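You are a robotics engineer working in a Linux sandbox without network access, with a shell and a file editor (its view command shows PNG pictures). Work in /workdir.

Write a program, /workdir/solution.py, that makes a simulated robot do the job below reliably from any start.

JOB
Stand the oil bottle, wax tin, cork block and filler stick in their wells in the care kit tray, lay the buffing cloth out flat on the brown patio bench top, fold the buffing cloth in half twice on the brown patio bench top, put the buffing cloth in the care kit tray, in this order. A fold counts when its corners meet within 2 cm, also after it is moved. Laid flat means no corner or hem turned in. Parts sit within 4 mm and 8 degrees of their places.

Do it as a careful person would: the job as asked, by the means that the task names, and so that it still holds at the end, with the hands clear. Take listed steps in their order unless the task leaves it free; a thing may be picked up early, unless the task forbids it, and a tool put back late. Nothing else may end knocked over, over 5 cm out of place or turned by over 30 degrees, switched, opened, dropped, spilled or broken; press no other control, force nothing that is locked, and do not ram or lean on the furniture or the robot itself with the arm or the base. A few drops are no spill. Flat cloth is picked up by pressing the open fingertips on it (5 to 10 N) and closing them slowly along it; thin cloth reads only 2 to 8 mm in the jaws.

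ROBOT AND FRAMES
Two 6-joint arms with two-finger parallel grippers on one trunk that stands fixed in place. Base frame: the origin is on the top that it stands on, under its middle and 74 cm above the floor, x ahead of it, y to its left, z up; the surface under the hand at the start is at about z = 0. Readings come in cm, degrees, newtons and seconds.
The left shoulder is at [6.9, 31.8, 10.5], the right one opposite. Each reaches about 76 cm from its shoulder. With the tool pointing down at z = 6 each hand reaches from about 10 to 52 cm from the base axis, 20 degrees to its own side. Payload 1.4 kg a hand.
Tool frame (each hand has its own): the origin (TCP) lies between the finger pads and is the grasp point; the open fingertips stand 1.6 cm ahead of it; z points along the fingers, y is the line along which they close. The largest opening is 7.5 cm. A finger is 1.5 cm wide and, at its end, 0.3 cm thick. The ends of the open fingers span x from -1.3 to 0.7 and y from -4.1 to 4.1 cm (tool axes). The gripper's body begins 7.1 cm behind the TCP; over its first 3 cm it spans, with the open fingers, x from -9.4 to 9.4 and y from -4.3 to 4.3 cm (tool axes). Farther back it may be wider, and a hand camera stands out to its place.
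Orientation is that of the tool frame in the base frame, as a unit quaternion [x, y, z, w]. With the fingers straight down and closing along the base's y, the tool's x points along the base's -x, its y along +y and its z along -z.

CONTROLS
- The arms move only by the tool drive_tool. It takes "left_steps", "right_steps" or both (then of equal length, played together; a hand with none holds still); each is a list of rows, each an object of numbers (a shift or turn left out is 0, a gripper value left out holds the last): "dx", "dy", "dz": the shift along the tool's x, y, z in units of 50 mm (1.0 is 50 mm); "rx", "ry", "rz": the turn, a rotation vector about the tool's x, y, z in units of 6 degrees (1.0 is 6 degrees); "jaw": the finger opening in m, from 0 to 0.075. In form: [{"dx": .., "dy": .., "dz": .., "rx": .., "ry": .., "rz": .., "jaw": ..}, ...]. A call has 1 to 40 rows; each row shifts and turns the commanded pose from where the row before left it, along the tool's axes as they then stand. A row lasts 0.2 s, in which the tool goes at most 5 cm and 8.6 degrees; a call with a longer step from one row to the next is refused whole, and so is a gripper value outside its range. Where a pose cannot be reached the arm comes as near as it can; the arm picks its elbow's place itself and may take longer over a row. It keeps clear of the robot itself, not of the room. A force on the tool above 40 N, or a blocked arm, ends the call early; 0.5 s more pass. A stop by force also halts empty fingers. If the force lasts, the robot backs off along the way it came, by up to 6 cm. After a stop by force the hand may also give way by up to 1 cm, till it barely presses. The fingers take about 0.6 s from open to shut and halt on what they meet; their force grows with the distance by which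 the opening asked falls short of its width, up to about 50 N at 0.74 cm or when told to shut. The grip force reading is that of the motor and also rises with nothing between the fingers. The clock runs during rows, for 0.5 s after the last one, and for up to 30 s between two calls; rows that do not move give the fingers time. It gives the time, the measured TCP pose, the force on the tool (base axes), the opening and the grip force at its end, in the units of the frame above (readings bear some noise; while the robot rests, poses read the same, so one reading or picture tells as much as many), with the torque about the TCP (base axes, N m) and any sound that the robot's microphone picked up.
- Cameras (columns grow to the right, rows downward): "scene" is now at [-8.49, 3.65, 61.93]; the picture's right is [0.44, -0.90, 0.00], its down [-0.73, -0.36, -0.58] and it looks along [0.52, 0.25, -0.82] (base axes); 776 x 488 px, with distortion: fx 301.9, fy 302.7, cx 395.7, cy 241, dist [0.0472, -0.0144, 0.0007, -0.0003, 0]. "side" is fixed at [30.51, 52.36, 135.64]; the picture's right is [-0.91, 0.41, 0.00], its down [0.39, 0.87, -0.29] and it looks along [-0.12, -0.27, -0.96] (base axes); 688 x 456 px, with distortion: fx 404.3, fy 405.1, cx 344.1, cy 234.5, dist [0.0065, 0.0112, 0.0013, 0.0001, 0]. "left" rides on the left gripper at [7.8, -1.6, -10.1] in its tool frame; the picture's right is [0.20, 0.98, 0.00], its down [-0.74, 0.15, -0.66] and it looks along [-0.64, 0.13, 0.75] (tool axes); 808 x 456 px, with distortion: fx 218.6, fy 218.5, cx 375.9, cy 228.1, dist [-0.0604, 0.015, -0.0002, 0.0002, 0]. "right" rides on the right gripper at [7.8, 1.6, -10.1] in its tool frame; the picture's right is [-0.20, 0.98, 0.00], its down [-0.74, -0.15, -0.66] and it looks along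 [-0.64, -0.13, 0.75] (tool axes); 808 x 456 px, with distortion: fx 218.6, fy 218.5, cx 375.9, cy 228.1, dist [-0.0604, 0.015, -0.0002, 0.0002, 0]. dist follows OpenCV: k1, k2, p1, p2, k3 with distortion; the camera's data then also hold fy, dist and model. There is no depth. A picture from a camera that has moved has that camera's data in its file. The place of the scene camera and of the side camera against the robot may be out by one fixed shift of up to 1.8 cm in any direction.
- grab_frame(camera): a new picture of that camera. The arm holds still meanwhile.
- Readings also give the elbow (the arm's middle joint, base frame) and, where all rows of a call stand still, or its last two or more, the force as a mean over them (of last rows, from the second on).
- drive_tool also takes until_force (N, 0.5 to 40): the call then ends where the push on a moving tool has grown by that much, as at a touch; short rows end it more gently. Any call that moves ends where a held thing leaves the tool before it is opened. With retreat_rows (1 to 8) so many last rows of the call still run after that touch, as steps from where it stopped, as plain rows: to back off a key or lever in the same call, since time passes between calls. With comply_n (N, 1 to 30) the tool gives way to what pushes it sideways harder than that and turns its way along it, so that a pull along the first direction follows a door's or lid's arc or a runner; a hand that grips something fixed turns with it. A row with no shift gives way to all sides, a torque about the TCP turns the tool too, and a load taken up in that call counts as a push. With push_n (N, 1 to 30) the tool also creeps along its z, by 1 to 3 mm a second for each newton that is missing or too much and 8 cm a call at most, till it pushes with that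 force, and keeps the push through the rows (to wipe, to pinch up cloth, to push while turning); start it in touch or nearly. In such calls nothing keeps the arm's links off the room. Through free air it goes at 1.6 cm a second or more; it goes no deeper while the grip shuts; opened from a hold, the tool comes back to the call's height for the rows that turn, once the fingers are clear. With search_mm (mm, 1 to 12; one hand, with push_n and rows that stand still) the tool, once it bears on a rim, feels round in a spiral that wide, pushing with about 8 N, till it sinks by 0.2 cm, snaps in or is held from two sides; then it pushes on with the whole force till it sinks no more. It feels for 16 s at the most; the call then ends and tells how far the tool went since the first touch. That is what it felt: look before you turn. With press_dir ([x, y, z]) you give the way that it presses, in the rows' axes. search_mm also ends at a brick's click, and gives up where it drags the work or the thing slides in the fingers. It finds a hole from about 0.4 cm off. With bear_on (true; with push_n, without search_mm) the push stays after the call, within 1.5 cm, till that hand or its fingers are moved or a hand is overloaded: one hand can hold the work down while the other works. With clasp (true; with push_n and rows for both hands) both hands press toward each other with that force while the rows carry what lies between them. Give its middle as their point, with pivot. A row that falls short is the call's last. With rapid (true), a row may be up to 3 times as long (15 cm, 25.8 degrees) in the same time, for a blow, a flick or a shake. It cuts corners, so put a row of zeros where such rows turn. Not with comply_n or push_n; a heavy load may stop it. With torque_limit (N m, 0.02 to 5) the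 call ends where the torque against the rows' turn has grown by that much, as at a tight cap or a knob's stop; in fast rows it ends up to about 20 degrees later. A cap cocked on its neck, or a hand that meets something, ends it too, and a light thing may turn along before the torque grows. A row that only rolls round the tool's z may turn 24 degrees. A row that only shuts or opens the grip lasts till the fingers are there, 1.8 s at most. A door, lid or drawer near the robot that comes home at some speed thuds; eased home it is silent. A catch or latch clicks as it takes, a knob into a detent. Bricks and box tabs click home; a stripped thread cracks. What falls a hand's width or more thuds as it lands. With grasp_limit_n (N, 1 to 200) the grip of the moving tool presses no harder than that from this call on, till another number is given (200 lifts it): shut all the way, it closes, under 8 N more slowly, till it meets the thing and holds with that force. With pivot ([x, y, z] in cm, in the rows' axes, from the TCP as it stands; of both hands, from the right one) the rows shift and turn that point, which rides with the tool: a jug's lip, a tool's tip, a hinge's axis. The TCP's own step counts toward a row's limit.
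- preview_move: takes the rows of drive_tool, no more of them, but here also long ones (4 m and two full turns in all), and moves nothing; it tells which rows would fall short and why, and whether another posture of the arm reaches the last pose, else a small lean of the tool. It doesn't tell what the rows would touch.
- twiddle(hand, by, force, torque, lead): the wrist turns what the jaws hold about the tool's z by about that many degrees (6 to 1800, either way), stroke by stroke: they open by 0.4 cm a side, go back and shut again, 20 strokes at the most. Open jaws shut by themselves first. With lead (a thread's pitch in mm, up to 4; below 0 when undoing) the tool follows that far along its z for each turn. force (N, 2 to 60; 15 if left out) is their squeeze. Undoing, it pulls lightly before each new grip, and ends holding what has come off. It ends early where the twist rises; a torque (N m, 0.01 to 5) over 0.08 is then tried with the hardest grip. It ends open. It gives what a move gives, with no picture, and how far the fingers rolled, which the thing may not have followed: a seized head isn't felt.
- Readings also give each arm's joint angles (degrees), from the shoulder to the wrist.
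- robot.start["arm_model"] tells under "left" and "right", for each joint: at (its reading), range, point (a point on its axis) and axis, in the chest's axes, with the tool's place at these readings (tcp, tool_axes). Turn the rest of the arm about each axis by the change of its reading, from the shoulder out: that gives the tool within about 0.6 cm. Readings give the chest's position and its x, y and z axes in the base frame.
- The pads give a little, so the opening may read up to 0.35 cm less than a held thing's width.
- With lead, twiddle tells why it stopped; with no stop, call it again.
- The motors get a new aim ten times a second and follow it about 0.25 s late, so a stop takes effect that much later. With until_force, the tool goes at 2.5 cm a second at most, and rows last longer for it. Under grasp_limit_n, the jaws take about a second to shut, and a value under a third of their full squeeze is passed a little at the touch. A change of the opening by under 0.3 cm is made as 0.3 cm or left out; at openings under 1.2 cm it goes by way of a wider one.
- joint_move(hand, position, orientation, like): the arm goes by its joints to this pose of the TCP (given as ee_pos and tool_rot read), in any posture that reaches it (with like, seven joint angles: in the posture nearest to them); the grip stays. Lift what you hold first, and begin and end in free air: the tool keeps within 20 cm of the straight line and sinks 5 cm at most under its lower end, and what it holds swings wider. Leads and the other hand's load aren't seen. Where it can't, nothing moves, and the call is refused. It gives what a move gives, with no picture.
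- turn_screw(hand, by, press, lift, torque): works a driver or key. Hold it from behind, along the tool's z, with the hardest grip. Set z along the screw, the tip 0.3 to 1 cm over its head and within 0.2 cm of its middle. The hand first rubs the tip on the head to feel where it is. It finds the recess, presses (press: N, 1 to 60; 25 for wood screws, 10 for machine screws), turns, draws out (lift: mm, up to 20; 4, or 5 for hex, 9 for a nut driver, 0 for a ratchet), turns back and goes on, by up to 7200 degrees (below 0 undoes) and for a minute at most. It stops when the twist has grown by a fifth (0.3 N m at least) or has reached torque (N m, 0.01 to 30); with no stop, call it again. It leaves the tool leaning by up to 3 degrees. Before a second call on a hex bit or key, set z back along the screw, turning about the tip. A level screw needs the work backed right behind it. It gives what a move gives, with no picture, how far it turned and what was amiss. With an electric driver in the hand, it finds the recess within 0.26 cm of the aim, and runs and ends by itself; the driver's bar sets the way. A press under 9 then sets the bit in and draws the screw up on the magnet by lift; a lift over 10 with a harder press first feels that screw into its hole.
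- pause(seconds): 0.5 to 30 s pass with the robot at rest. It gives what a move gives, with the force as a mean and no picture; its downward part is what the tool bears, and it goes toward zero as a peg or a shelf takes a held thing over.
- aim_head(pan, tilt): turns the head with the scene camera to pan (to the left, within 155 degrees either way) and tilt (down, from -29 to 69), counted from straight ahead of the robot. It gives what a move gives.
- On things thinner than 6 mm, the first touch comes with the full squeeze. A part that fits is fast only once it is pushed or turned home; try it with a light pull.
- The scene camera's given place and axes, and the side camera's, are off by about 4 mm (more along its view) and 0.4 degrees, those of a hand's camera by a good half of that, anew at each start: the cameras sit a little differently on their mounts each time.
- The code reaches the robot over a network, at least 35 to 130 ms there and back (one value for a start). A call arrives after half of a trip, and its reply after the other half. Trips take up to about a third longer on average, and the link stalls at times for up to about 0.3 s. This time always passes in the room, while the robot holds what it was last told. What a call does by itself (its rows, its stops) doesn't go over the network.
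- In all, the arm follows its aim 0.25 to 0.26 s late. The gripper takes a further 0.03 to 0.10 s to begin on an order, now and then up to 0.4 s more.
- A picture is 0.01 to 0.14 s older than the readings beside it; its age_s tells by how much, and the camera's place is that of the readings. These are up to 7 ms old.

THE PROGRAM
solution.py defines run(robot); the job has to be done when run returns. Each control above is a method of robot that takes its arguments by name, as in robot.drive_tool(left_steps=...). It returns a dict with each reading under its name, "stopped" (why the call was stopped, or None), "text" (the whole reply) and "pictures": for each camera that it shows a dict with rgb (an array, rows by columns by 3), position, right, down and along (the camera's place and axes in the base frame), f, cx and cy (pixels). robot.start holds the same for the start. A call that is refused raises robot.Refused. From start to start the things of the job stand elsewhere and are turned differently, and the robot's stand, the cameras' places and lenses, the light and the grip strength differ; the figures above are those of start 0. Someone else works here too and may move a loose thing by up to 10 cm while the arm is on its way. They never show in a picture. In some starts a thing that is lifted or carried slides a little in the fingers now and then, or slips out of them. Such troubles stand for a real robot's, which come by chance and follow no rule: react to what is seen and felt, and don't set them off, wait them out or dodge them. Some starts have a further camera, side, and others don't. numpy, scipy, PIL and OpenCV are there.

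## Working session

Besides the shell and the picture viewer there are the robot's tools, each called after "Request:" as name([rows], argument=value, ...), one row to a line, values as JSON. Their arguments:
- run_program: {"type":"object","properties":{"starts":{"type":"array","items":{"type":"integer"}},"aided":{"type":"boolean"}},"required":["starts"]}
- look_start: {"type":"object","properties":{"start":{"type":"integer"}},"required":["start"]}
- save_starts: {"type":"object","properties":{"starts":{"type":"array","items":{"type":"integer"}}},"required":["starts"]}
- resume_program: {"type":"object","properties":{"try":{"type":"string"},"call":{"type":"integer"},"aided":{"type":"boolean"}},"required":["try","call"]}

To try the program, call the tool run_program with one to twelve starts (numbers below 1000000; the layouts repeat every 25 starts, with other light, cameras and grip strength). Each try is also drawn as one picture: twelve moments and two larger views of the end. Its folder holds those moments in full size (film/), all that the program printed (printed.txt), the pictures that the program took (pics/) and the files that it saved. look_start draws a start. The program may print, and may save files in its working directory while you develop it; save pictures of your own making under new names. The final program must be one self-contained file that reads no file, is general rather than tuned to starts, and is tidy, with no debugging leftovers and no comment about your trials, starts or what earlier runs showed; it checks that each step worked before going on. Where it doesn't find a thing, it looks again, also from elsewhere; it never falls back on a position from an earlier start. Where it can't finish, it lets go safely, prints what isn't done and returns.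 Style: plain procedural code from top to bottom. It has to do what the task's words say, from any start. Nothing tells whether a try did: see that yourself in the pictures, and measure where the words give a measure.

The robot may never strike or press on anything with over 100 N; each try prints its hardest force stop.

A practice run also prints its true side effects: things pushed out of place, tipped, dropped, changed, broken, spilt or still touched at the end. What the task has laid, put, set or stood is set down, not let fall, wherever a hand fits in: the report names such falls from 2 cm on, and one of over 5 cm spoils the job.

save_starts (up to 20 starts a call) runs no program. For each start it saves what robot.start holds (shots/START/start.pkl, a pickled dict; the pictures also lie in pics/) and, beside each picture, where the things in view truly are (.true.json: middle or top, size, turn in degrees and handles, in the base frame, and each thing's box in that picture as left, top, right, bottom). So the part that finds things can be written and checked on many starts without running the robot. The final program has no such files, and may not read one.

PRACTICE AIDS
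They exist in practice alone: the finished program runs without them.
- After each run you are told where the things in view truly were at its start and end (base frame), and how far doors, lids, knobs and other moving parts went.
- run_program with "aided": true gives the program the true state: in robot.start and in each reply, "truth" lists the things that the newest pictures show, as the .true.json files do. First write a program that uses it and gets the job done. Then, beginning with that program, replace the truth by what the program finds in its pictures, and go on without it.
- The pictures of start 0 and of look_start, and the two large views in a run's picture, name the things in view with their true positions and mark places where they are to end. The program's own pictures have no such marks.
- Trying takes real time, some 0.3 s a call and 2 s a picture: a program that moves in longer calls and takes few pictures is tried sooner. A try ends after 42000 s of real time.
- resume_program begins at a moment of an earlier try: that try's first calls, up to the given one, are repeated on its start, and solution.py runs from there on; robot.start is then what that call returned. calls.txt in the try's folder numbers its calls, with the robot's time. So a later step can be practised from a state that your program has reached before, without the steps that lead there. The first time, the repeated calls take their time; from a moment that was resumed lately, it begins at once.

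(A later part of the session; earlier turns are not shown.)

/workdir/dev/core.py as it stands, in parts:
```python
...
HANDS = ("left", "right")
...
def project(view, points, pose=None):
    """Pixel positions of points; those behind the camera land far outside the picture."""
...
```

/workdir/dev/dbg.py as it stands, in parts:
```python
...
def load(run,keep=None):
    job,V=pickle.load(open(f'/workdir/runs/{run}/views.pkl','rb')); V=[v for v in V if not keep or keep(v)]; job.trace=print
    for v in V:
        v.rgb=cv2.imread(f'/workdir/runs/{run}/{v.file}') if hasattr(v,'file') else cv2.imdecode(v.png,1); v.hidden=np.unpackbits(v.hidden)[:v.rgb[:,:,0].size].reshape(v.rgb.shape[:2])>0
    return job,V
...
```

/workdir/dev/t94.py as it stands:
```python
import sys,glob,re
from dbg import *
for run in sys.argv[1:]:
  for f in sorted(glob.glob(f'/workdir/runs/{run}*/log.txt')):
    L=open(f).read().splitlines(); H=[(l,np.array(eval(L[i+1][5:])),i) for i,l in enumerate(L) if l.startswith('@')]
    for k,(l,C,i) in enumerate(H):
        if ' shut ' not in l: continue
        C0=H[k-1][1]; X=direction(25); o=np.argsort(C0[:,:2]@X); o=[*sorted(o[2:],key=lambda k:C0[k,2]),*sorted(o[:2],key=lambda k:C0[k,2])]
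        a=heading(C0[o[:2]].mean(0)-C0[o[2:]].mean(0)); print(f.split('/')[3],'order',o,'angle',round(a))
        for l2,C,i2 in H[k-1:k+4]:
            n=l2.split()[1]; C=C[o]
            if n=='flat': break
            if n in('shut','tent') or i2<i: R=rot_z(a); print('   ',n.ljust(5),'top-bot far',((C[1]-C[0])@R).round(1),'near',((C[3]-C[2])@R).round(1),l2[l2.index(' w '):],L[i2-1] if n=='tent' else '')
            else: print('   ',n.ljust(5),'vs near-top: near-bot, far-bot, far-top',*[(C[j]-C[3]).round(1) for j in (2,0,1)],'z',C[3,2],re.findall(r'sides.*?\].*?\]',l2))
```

View /workdir/dev/m1.png

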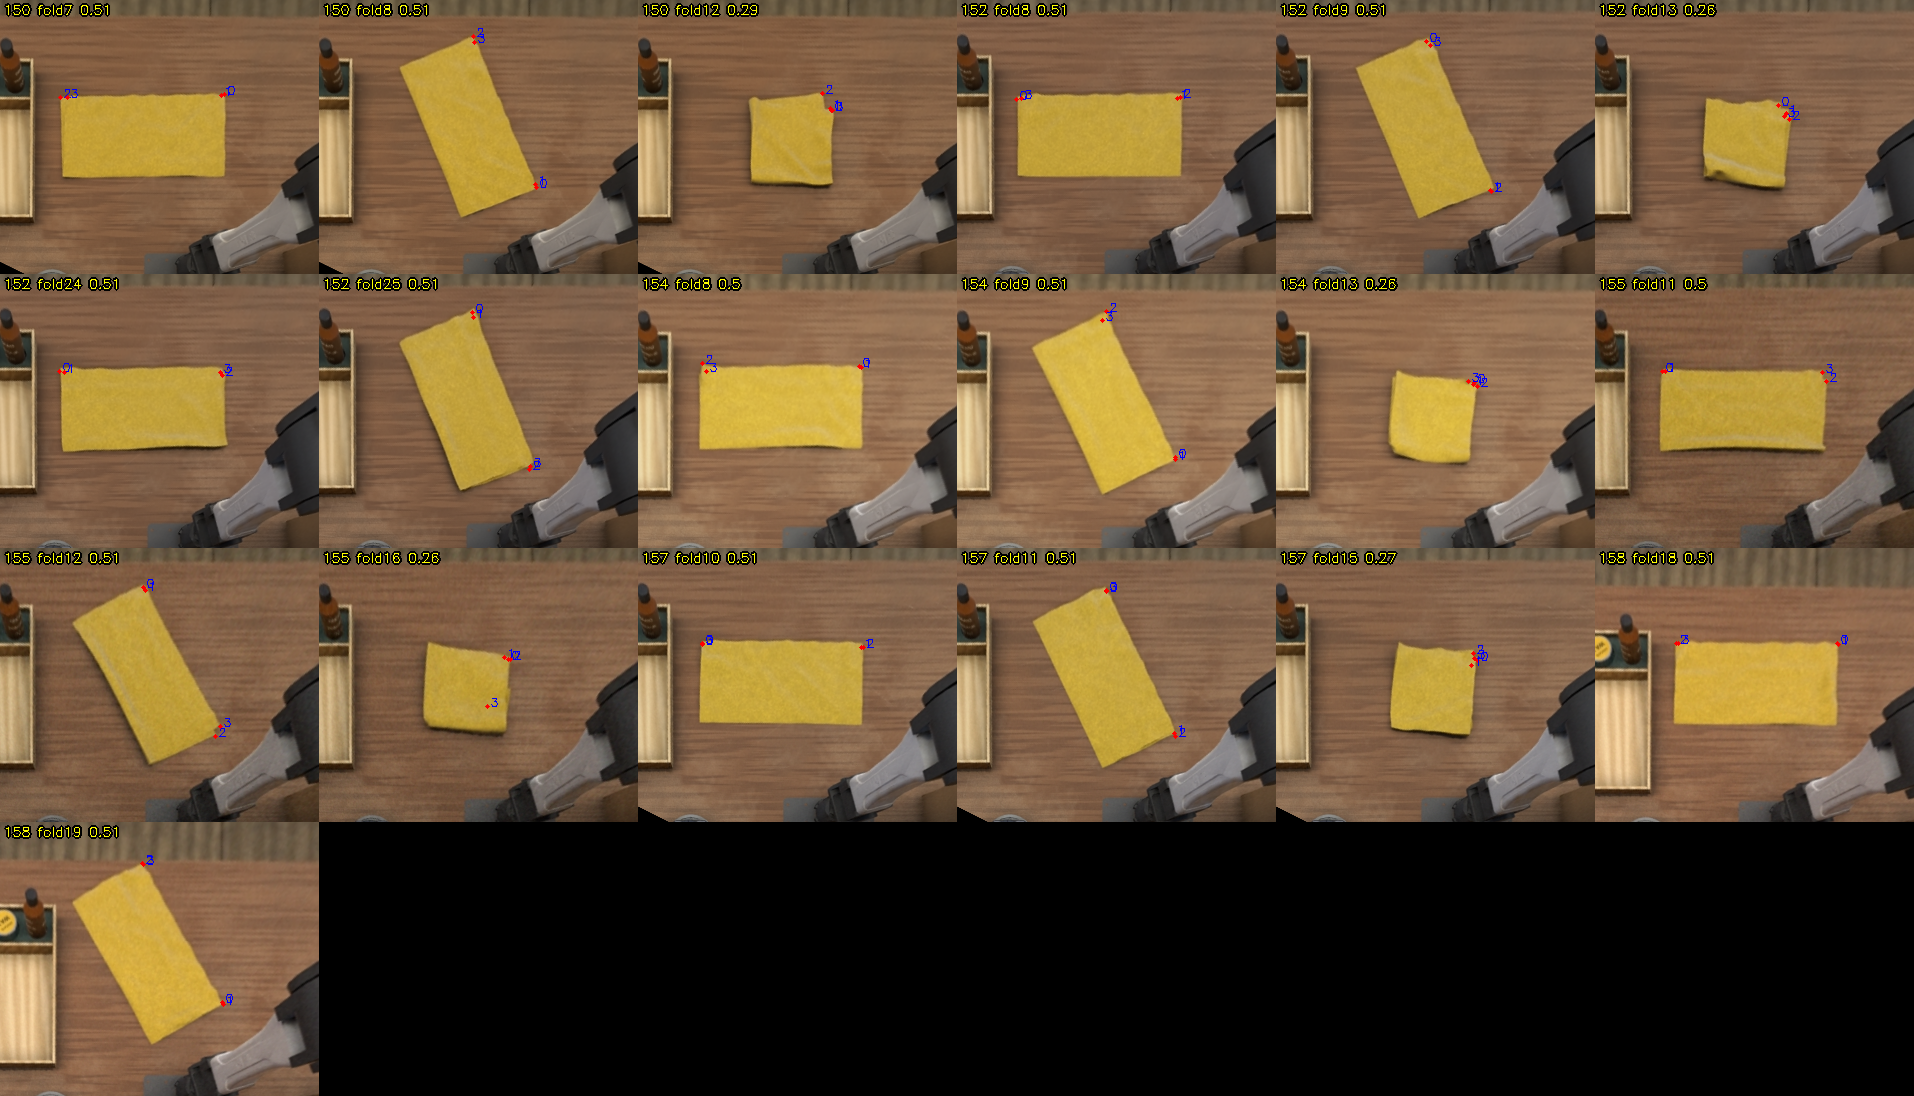

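```bash
cd /workdir/dev; sed -i "s/if l.startswith('@')\]/if l.startswith('@') and L[i+1].startswith('   C')]/" t94.py; python3 t94.py 145 | cut -c1-200; grep -B8 "force on the tool passed" ../runs/145_start15[23468]/log.txt | grep -v "^.*   C \|TROUBLE" | cut -c10-210 | head -70
```

```text
145_start150 order [np.int64(2), np.int64(3), np.int64(1), np.int64(0)] angle 23
    fold  top-bot far [-1.4  0.3  0.2] near [-0.7  0.1  0.1]  w [0.0, 0.0] 
    shut  top-bot far [-2.3 -0.3  0.1] near [-0.4  0.1  0.1]  w [0.97, 1.19] 
    tent  top-bot far [-2.4 -0.3  0.1] near [-0.1 -0.1  0.2]  w [0.38, 0.41]   tent [[14.2, 14.1], [13.8, 12.7]]
    hang  vs near-top: near-bot, far-bot, far-top [ 0.5  0.2 -0.1] [ 2.7  2.9 -3. ] [2.5 1.1 1.1] z 5.9 []
    fold  vs near-top: near-bot, far-bot, far-top [0.2 0.2 0.2] [3.7 2.  0. ] [-0.3 -0.2  0.3] z 0.1 ['sides [18.  18.3 20.3 16.7] gaps [0.1 0.6 0.6 1.6]']
145_start152 order [np.int64(0), np.int64(3), np.int64(1), np.int64(2)] angle 23
    fold  top-bot far [-1.3 -0.4  0.1] near [-0.5  0.1  0.3]  w [0.0, 0.0] 
    shut  top-bot far [-1.3 -0.2  0.1] near [-0.5  0.1  0.3]  w [0.51, 0.94] 
    tent  top-bot far [-2.4 -0.4  0. ] near [-0.4  0.1  0.3]  w [0.43, 0.47]   tent [[13.3, 13.6], [12.3, 12.7]]
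    hang  vs near-top: near-bot, far-bot, far-top [ 0.4  0.8 -0.3] [ 3.4  2.6 -1.6] [3.2 1.3 1.3] z 5.4 []
    fold  vs near-top: near-bot, far-bot, far-top [1.3 0.5 0. ] [2.8 2.4 0.2] [0.4 1.2 0.3] z 0.1 ['sides [16.3 17.4 18.9 19.1] gaps [0.5 0.4 0.8 1.8]']
145_start152 order [np.int64(1), np.int64(0), np.int64(2), np.int64(3)] angle 21
    fold  top-bot far [ 1.1 -0.1  0. ] near [ 0.4 -0.6  0. ]  w [0.0, 0.0] 
    shut  top-bot far [ 0.1 -0.5  0.3] near [ 0.8 -0.6  0. ]  w [0.43, 0.47] 
    tent  top-bot far [-0.3 -0.8  0.1] near [ 1.  -0.5  0. ]  w [0.43, 0.47]   tent [[10.8, 14.5], [11.5, 13.5]]
145_start154 order [np.int64(3), np.int64(2), np.int64(0), np.int64(1)] angle 27
    fold  top-bot far [ 0.7 -1.1  0.8] near [-0.4  0.2  0.1]  w [0.0, 0.0] 
    shut  top-bot far [ 0.7 -1.1  0.8] near [-0.3  0.1  0.1]  w [0.37, 1.33] 
    tent  top-bot far [ 0.5 -1.4  0.7] near [0.  0.  0.2]  w [0.37, 0.47]   tent [[13.8, 14.5], [12.2, 12.4]]
    hang  vs near-top: near-bot, far-bot, far-top [ 0.1  0.  -0.2] [4.1 2.1 1.5] [ 3.7 -0.4  2.1] z 5.6 []
    fold  vs near-top: near-bot, far-bot, far-top [0.3 0.  0.2] [-0.4  1.8  1.4] [-1.  -0.4  0.9] z 0.1 ['sides [18.1 17.5 18.2 18.1] gaps [0.7 1.8 0.9 0.6]']
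145_start155 order [np.int64(1), np.int64(0), np.int64(2), np.int64(3)] angle 27
    fold  top-bot far [ 0.8 -0.   0. ] near [ 1.4 -1.3  0.8]  w [0.0, 0.0] 
    shut  top-bot far [0.6 0.  0.1] near [ 1.3 -0.9  0.8]  w [0.45, 0.72] 
    tent  top-bot far [ 0.5 -0.   0.1] near [ 1.7 -0.9  0.7]  w [0.43, 0.7]   tent [[13.7, 12.2], [12.4, 12.8]]
    hang  vs near-top: near-bot, far-bot, far-top [ 1.   1.2 -2.2] [ 1.8  2.7 -2.2] [ 3.   1.5 -1.2] z 7.2 []
    fold  vs near-top: near-bot, far-bot, far-top [10.5 -5.   0. ] [10.8 -3.7  0.2] [10.3 -4.4  0.2] z 0.1 ['sides [18.5 18.2 16.1 18.2] gaps [0.7 1.1 0.7 0.1]']
145_start157 order [np.int64(3), np.int64(0), np.int64(2), np.int64(1)] angle 25
    fold  top-bot far [0.  0.1 0.2] near [0.6 0.1 0.4]  w [0.0, 0.0] 
    shut  top-bot far [-0.  -0.1  0.2] near [0.6 0.1 0.3]  w [0.42, 0.42] 
    tent  top-bot far [-0.1  0.   0.4] near [0.7 0.  0.3]  w [0.42, 0.39]   tent [[13.2, 13.6], [11.4, 12.8]]
    hang  vs near-top: near-bot, far-bot, far-top [ 0.8  0.4 -1.7] [ 2.2  0.7 -0.2] [ 2.  -0.3  1.1] z 6.0 []
    fold  vs near-top: near-bot, far-bot, far-top [ 2.4 -0.5  0.3] [ 1.3 -0.5  0.4] [ 0.6 -1.1  0.5] z 0.1 ['sides [18.1 18.  18.2 17.3] gaps [0.6 0.7 0.7 0.3]']
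145_start158 order [np.int64(2), np.int64(3), np.int64(1), np.int64(0)] angle 30
    fold  top-bot far [-0.5  0.3  0.4] near [0.3 0.2 0.4]  w [0.0, 0.0] 
    shut  top-bot far [-0.5  0.4  0.4] near [ 2.  -0.9  0.3]  w [0.37, 0.44] 
    tent  top-bot far [-0.5  0.5  0.4] near [ 2.  -0.6  0.4]  w [0.33, 0.44]   tent [[12.2, 8.1], [11.5, 12.4]]
45_start152/log.txt-apart 28.2 [(0, 0), (0, 0)]
45_start152/log.txt-  press {'left': 3.0, 'right': 3.0} (array([ 0.6, -1. ,  0.2]), [-0.3, -1.4, 7.4]) (array([-0.4,  0.5,  0.3]), [0.2, 1.8, 8.3])
45_start152/log.txt-@19 flat call 506 t 955 open 0.99 cover 1.01 sides [35.1 35.3 34.9 34.8] gaps [0.5 1.1 0.3 0.7]
45_start152/log.txt-aim left [-0.09  0.7   0.  ] [-0.04  0.05 -0.03 -0.02] 74 0.2
45_start152/log.txt-aim right [0.22 0.79 0.  ] [ 0.06  0.34 -0.02 -0.38] 43 0.3
45_start152/log.txt-  press {'left': 2.0, 'right': 7.0} (array([0. , 0.5, 0.1]), [1.4, -3.7, 9.3]) (array([-0. , -0.3, -0.3]), [-5.3, 0.0, 7.1])
45_start152/log.txt-  press {'right': 2.0, 'left': 7.0} (array([0.2, 0.1, 0.1]), [1.8, -4.3, 14.7]) (array([-0.2, -0. , -0.3]), [-4.6, 0.3, 3.6])
45_start152/log.txt:STOPPED drive_tool stopped in row 3 (left hand): the force on the tool passed its limit at 88 N (the readings are from after the stop); the commanded pose is now the measured one

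45_start153/log.txt-apart 26.9 [(45, 13), (0, 0)]
45_start153/log.txt-  press {'left': 3.0, 'right': 3.0} (array([-0.1, -0.8,  0.3]), [0.3, -1.9, 6.4]) (array([-0.1,  0.3, -0.2]), [-5.5, 1.6, 3.7])
45_start153/log.txt-@13 flat call 460 t 949 open 0.93 cover 0.94 sides [33.2 34.6 33.4 34.8] gaps [1.1 3.1 0.5 0.1]
45_start153/log.txt-aim left [-0.06  0.34  0.  ] [-0.16  0.05 -0.01 -0.21] 72 0.3
45_start153/log.txt-aim right [0.05 0.36 0.  ] [-0.05  0.1   0.03 -0.15] 46 0.2
45_start153/log.txt-  press {'left': 2.0, 'right': 7.0} (array([-0.1,  0.4,  0.2]), [3.5, -5.6, 11.9]) (array([-0.1, -0.1, -0.3]), [-2.0, 1.2, 9.4])
45_start153/log.txt-  press {'right': 2.0, 'left': 7.0} (array([0.1, 0.2, 0.1]), [2.2, -4.3, 15.1]) (array([-0. , -0.2, -0.2]), [4.7, -0.2, 5.6])
45_start153/log.txt:STOPPED drive_tool stopped in row 3 (left hand): the force on the tool passed its limit at 116 N (the readings are from after the stop); the commanded pose is now the measured one

45_start154/log.txt-apart 27.7 [(0, 0), (0, 0)]
45_start154/log.txt-  press {'left': 3.0, 'right': 3.0} (array([ 0.6, -0.8,  0.5]), [-1.0, 1.3, 6.0]) (array([-0.1,  0.1,  0.1]), [0.8, -0.7, 6.4])
45_start154/log.txt-@21 flat call 504 t 993 open 0.97 cover 0.98 sides [34.5 34.  35.2 35. ] gaps [1.4 1.8 0.6 0.8]
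45_start154/log.txt-aim left [-0.01  0.12  0.  ] [-0.03  0.02 -0.   -0.04] 74 0.2
45_start154/log.txt-aim right [-0.04  0.23  0.  ] [-0.02  0.18  0.05 -0.19] 45 0.4
45_start154/log.txt-  press {'left': 2.0, 'right': 7.0} (array([ 0.2, -0. ,  0.5]), [-0.4, -1.2, 7.7]) (array([-0.1, -0. , -0.3]), [0.1, 1.0, 8.0])
45_start154/log.txt-  press {'right': 2.0, 'left': 7.0} (array([-0.1, -0.2,  0.4]), [1.2, -2.7, 13.9]) (array([ 0.1, -0.1, -0.1]), [0.0, -0.1, 2.9])
45_start154/log.txt:STOPPED drive_tool stopped in row 3 (left hand): the force on the tool passed its limit at 52 N (the readings are from after the stop); the commanded pose is now the measured one

45_start156/log.txt-  press {'right': 5.0} (array([ 0. , -0.1, -0.2]), [0.4, -0.3, 6.5])
45_start156/log.txt-@8 flat call 288 t 515 open 0.98 cover 0.98 sides [34.2 35.2 34.1 34.8] gaps [0.7 0.4 1.4 0.5]
45_start156/log.txt-aim left [0.32 0.05 0.  ] [-0.02 -0.   -0.1  -0.08] 75 0.2
45_start156/log.txt-aim right [-0.72  0.59  0.  ] [-0.14  0.22  0.06 -0.99] 45 0.4
45_start156/log.txt-  press {'left': 2.0, 'right': 7.0} (array([ 0.2, -0. ,  0.5]), [-0.4, 2.6, 3.1]) (array([-0. , -0.4, -0. ]), [1.6, 0.9, 8.2])
45_start156/log.txt-  press {'right': 2.0, 'left': 7.0} (array([ 0.1, -0.1,  0.4]), [-0.5, 2.6, 8.9]) (array([-0.1, -0.3,  0. ]), [4.6, -2.1, 5.4])
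45_start156/log.txt:STOPPED drive_tool stopped in row 4 (left hand): the force on the tool passed its limit at 44 N (the readings are from after the stop); the commanded pose is now the measured one

45_start158/log.txt-apart 27.0 [(-15, -15), (0, 0)]
45_start158/log.txt-  press {'left': 3.0, 'right': 3.0} (array([-0.1, -0.4,  0.2]), [-0.8, -0.8, 3.7]) (array([0.1, 0. , 0.1]), [-0.7, 0.0, 2.9])
45_start158/log.txt-@10 flat call 437 t 833 open 0.95 cover 0.94 sides [32.7 35.  34.5 34.1] gaps [1.1 0.2 1.2 0.1]
45_start158/log.txt-aim left [-0.32  0.46  0.  ] [-0.16  0.14  0.04 -0.2 ] 75 0.2
45_start158/log.txt-aim right [-0.3   0.96  0.  ] [-0.1   0.14  0.02 -0.59] 36 0.7
45_start158/log.txt-  press {'left': 2.0, 'right': 7.0} (array([ 0.1, -0. ,  0.1]), [1.3, -2.1, 6.2]) (array([-0.2, -0.3, -0.4]), [-3.2, 1.5, 8.1])
45_start158/log.txt-  press {'right': 2.0, 'left': 7.0} (array([ 0. , -0.2,  0.1]), [1.3, -0.8, 11.2]) (array([-0.1, -0. , -0.3]), [-2.6, 0.9, 3.7])
45_start158/log.txt:STOPPED drive_tool stopped in row 3 (left hand): the force on the tool passed its limit at 44 N (the readings are from after the stop); the commanded pose is now the measured one

45_start158/log.txt-apart 30.1 [(-90, -90), (0, 0)]
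45_start158/log.txt-  press {'left': 3.0, 'right': 3.0} (array([ 0.1, -0.2,  0.3]), [1.0, -0.4, 6.4]) (array([-0. ,  0.1,  0.3]), [1.0, 2.5, 7.9])
45_start158/log.txt-@13 flat call 498 t 958 open 0.96 cover 0.97 sides [32.3 35.9 35.4 33.4] gaps [0.5 0.1 1.1 0.8]
45_start158/log.txt-aim left [-0.34  0.47  0.  ] [-0.13  0.13 -0.   -0.52] 78 0.2
45_start158/log.txt-aim right [-0.12  1.27  0.  ] [-0.11  0.45  0.18 -0.15] 45 0.5
45_start158/log.txt-  press {'left': 2.0, 'right': 7.0} (array([-0.2,  0.8,  0.2]), [-1.1, 0.3, 7.3]) (array([-0.1, -0.1, -0.4]), [1.9, 1.3, 8.6])
45_start158/log.txt-  press {'right': 2.0, 'left': 7.0} (array([0.1, 0.1, 0.1]), [-1.1, 0.4, 10.2]) (array([-0.2, -0. , -0.3]), [-5.3, 1.1, 2.1])
45_start158/log.txt:STOPPED drive_tool stopped in row 3 (left hand): the force on the tool passed its limit at 44 N (the readings are from after the stop); the commanded pose is now the measured one
```

```bash
cd /workdir; ls runs/145_start153 | head -20; sed -n '461,478p' runs/145_start153/calls.txt | cut -c1-260; grep -A3 "force on the tool passed" runs/145_start153/log.txt | cut -c1-200; grep -A1 "^@13" runs/145_start153/log.txt
```

```text
calls.txt
film
film.png
job_159.pkl
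job_186.pkl
job_209.pkl
job_232.pkl
job_256.pkl
job_279.pkl
job_304.pkl
job_328.pkl
job_352.pkl
job_372.pkl
job_396.pkl
job_415.pkl
job_439.pkl
job_460.pkl
job_478.pkl
job_501.pkl
job_522.pkl
461 954.8 s drive_tool
462 955.9 s pause
463 956.0 s grab_frame
464 956.2 s grab_frame
465 958.5 s drive_tool
466 960.2 s drive_tool
467 961.6 s drive_tool
468 963.0 s drive_tool
469 965.3 s drive_tool
470 967.0 s drive_tool
471 968.5 s drive_tool
472 970.3 s drive_tool
473 973.8 s drive_tool
474 974.9 s drive_tool
475 976.0 s drive_tool
476 978.0 s drive_tool
477 984.5 s drive_tool
478 984.6 s grab_frame
STOPPED drive_tool stopped in row 3 (left hand): the force on the tool passed its limit at 116 N (the readings are from after the stop); the commanded pose is now the measured one
TROUBLE stopped in row 3 (left hand): the force on the tool passed its limit at 116 N (the readings are from after the stop); the commanded pose is now the measured one
@14 flat call 478 t 984 open 0.92 cover 0.93 sides [33.9 34.7 33.4 32.7] gaps [0.2 3.  0.2 0.3]
   C [[57.3, -0.9, 0.3], [54.0, -34.7, 0.3], [20.5, -30.3, 1.0], [26.1, 0.5, 0.2]]
aim left [0.07 0.44 0.  ] [-0.24  0.01  0.   -0.05] 72 0.2
@13 flat call 460 t 949 open 0.93 cover 0.94 sides [33.2 34.6 33.4 34.8] gaps [1.1 3.1 0.5 0.1]
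   C [[57.9, -0.4, 0.2], [54.2, -34.7, 0.7], [20.9, -31.6, 1.0], [26.9, -1.2, 0.2]]
```

```bash
cd /workdir/dev; cat > t95.py <<'E'
from dbg import *
ims=[]
for run,lo,hi in (('145_start150',301,326),('145_start157',454,475)):
    job,V=load(run,lambda v:lo<=v.call<=hi)
    print([(v.cam,v.call) for v in V])
    for v in V:
        if v.cam in HANDS and len(ims)<4: ims.append(v.rgb)
for run,c in (('145_start150',326),('145_start157',454),('145_start152',384),('145_start154',333)):
    job,V=load(run,lambda v:v.call==c); v=V[-1]; p=project(v,np.array(v.truth['buffing cloth']['own_corners']).mean(0)+(-6,6,0)).astype(int)
    ims.append(cv2.resize(v.rgb[p[1]-57:p[1]+57,p[0]-101:p[0]+101],(808,456),interpolation=cv2.INTER_CUBIC))
cv2.imwrite('m1.png',cv2.cvtColor(np.vstack([np.hstack(ims[k:k+2]) for k in (0,2,4,6)]),cv2.COLOR_RGB2BGR))
E
python3 t95.py
```

```text
[('scene', 301), ('left', 304), ('right', 305), ('scene', 312), ('left', 315), ('right', 316), ('scene', 317), ('scene', 321), ('scene', 326)]
[('scene', 454), ('scene', 461), ('scene', 474)]
```

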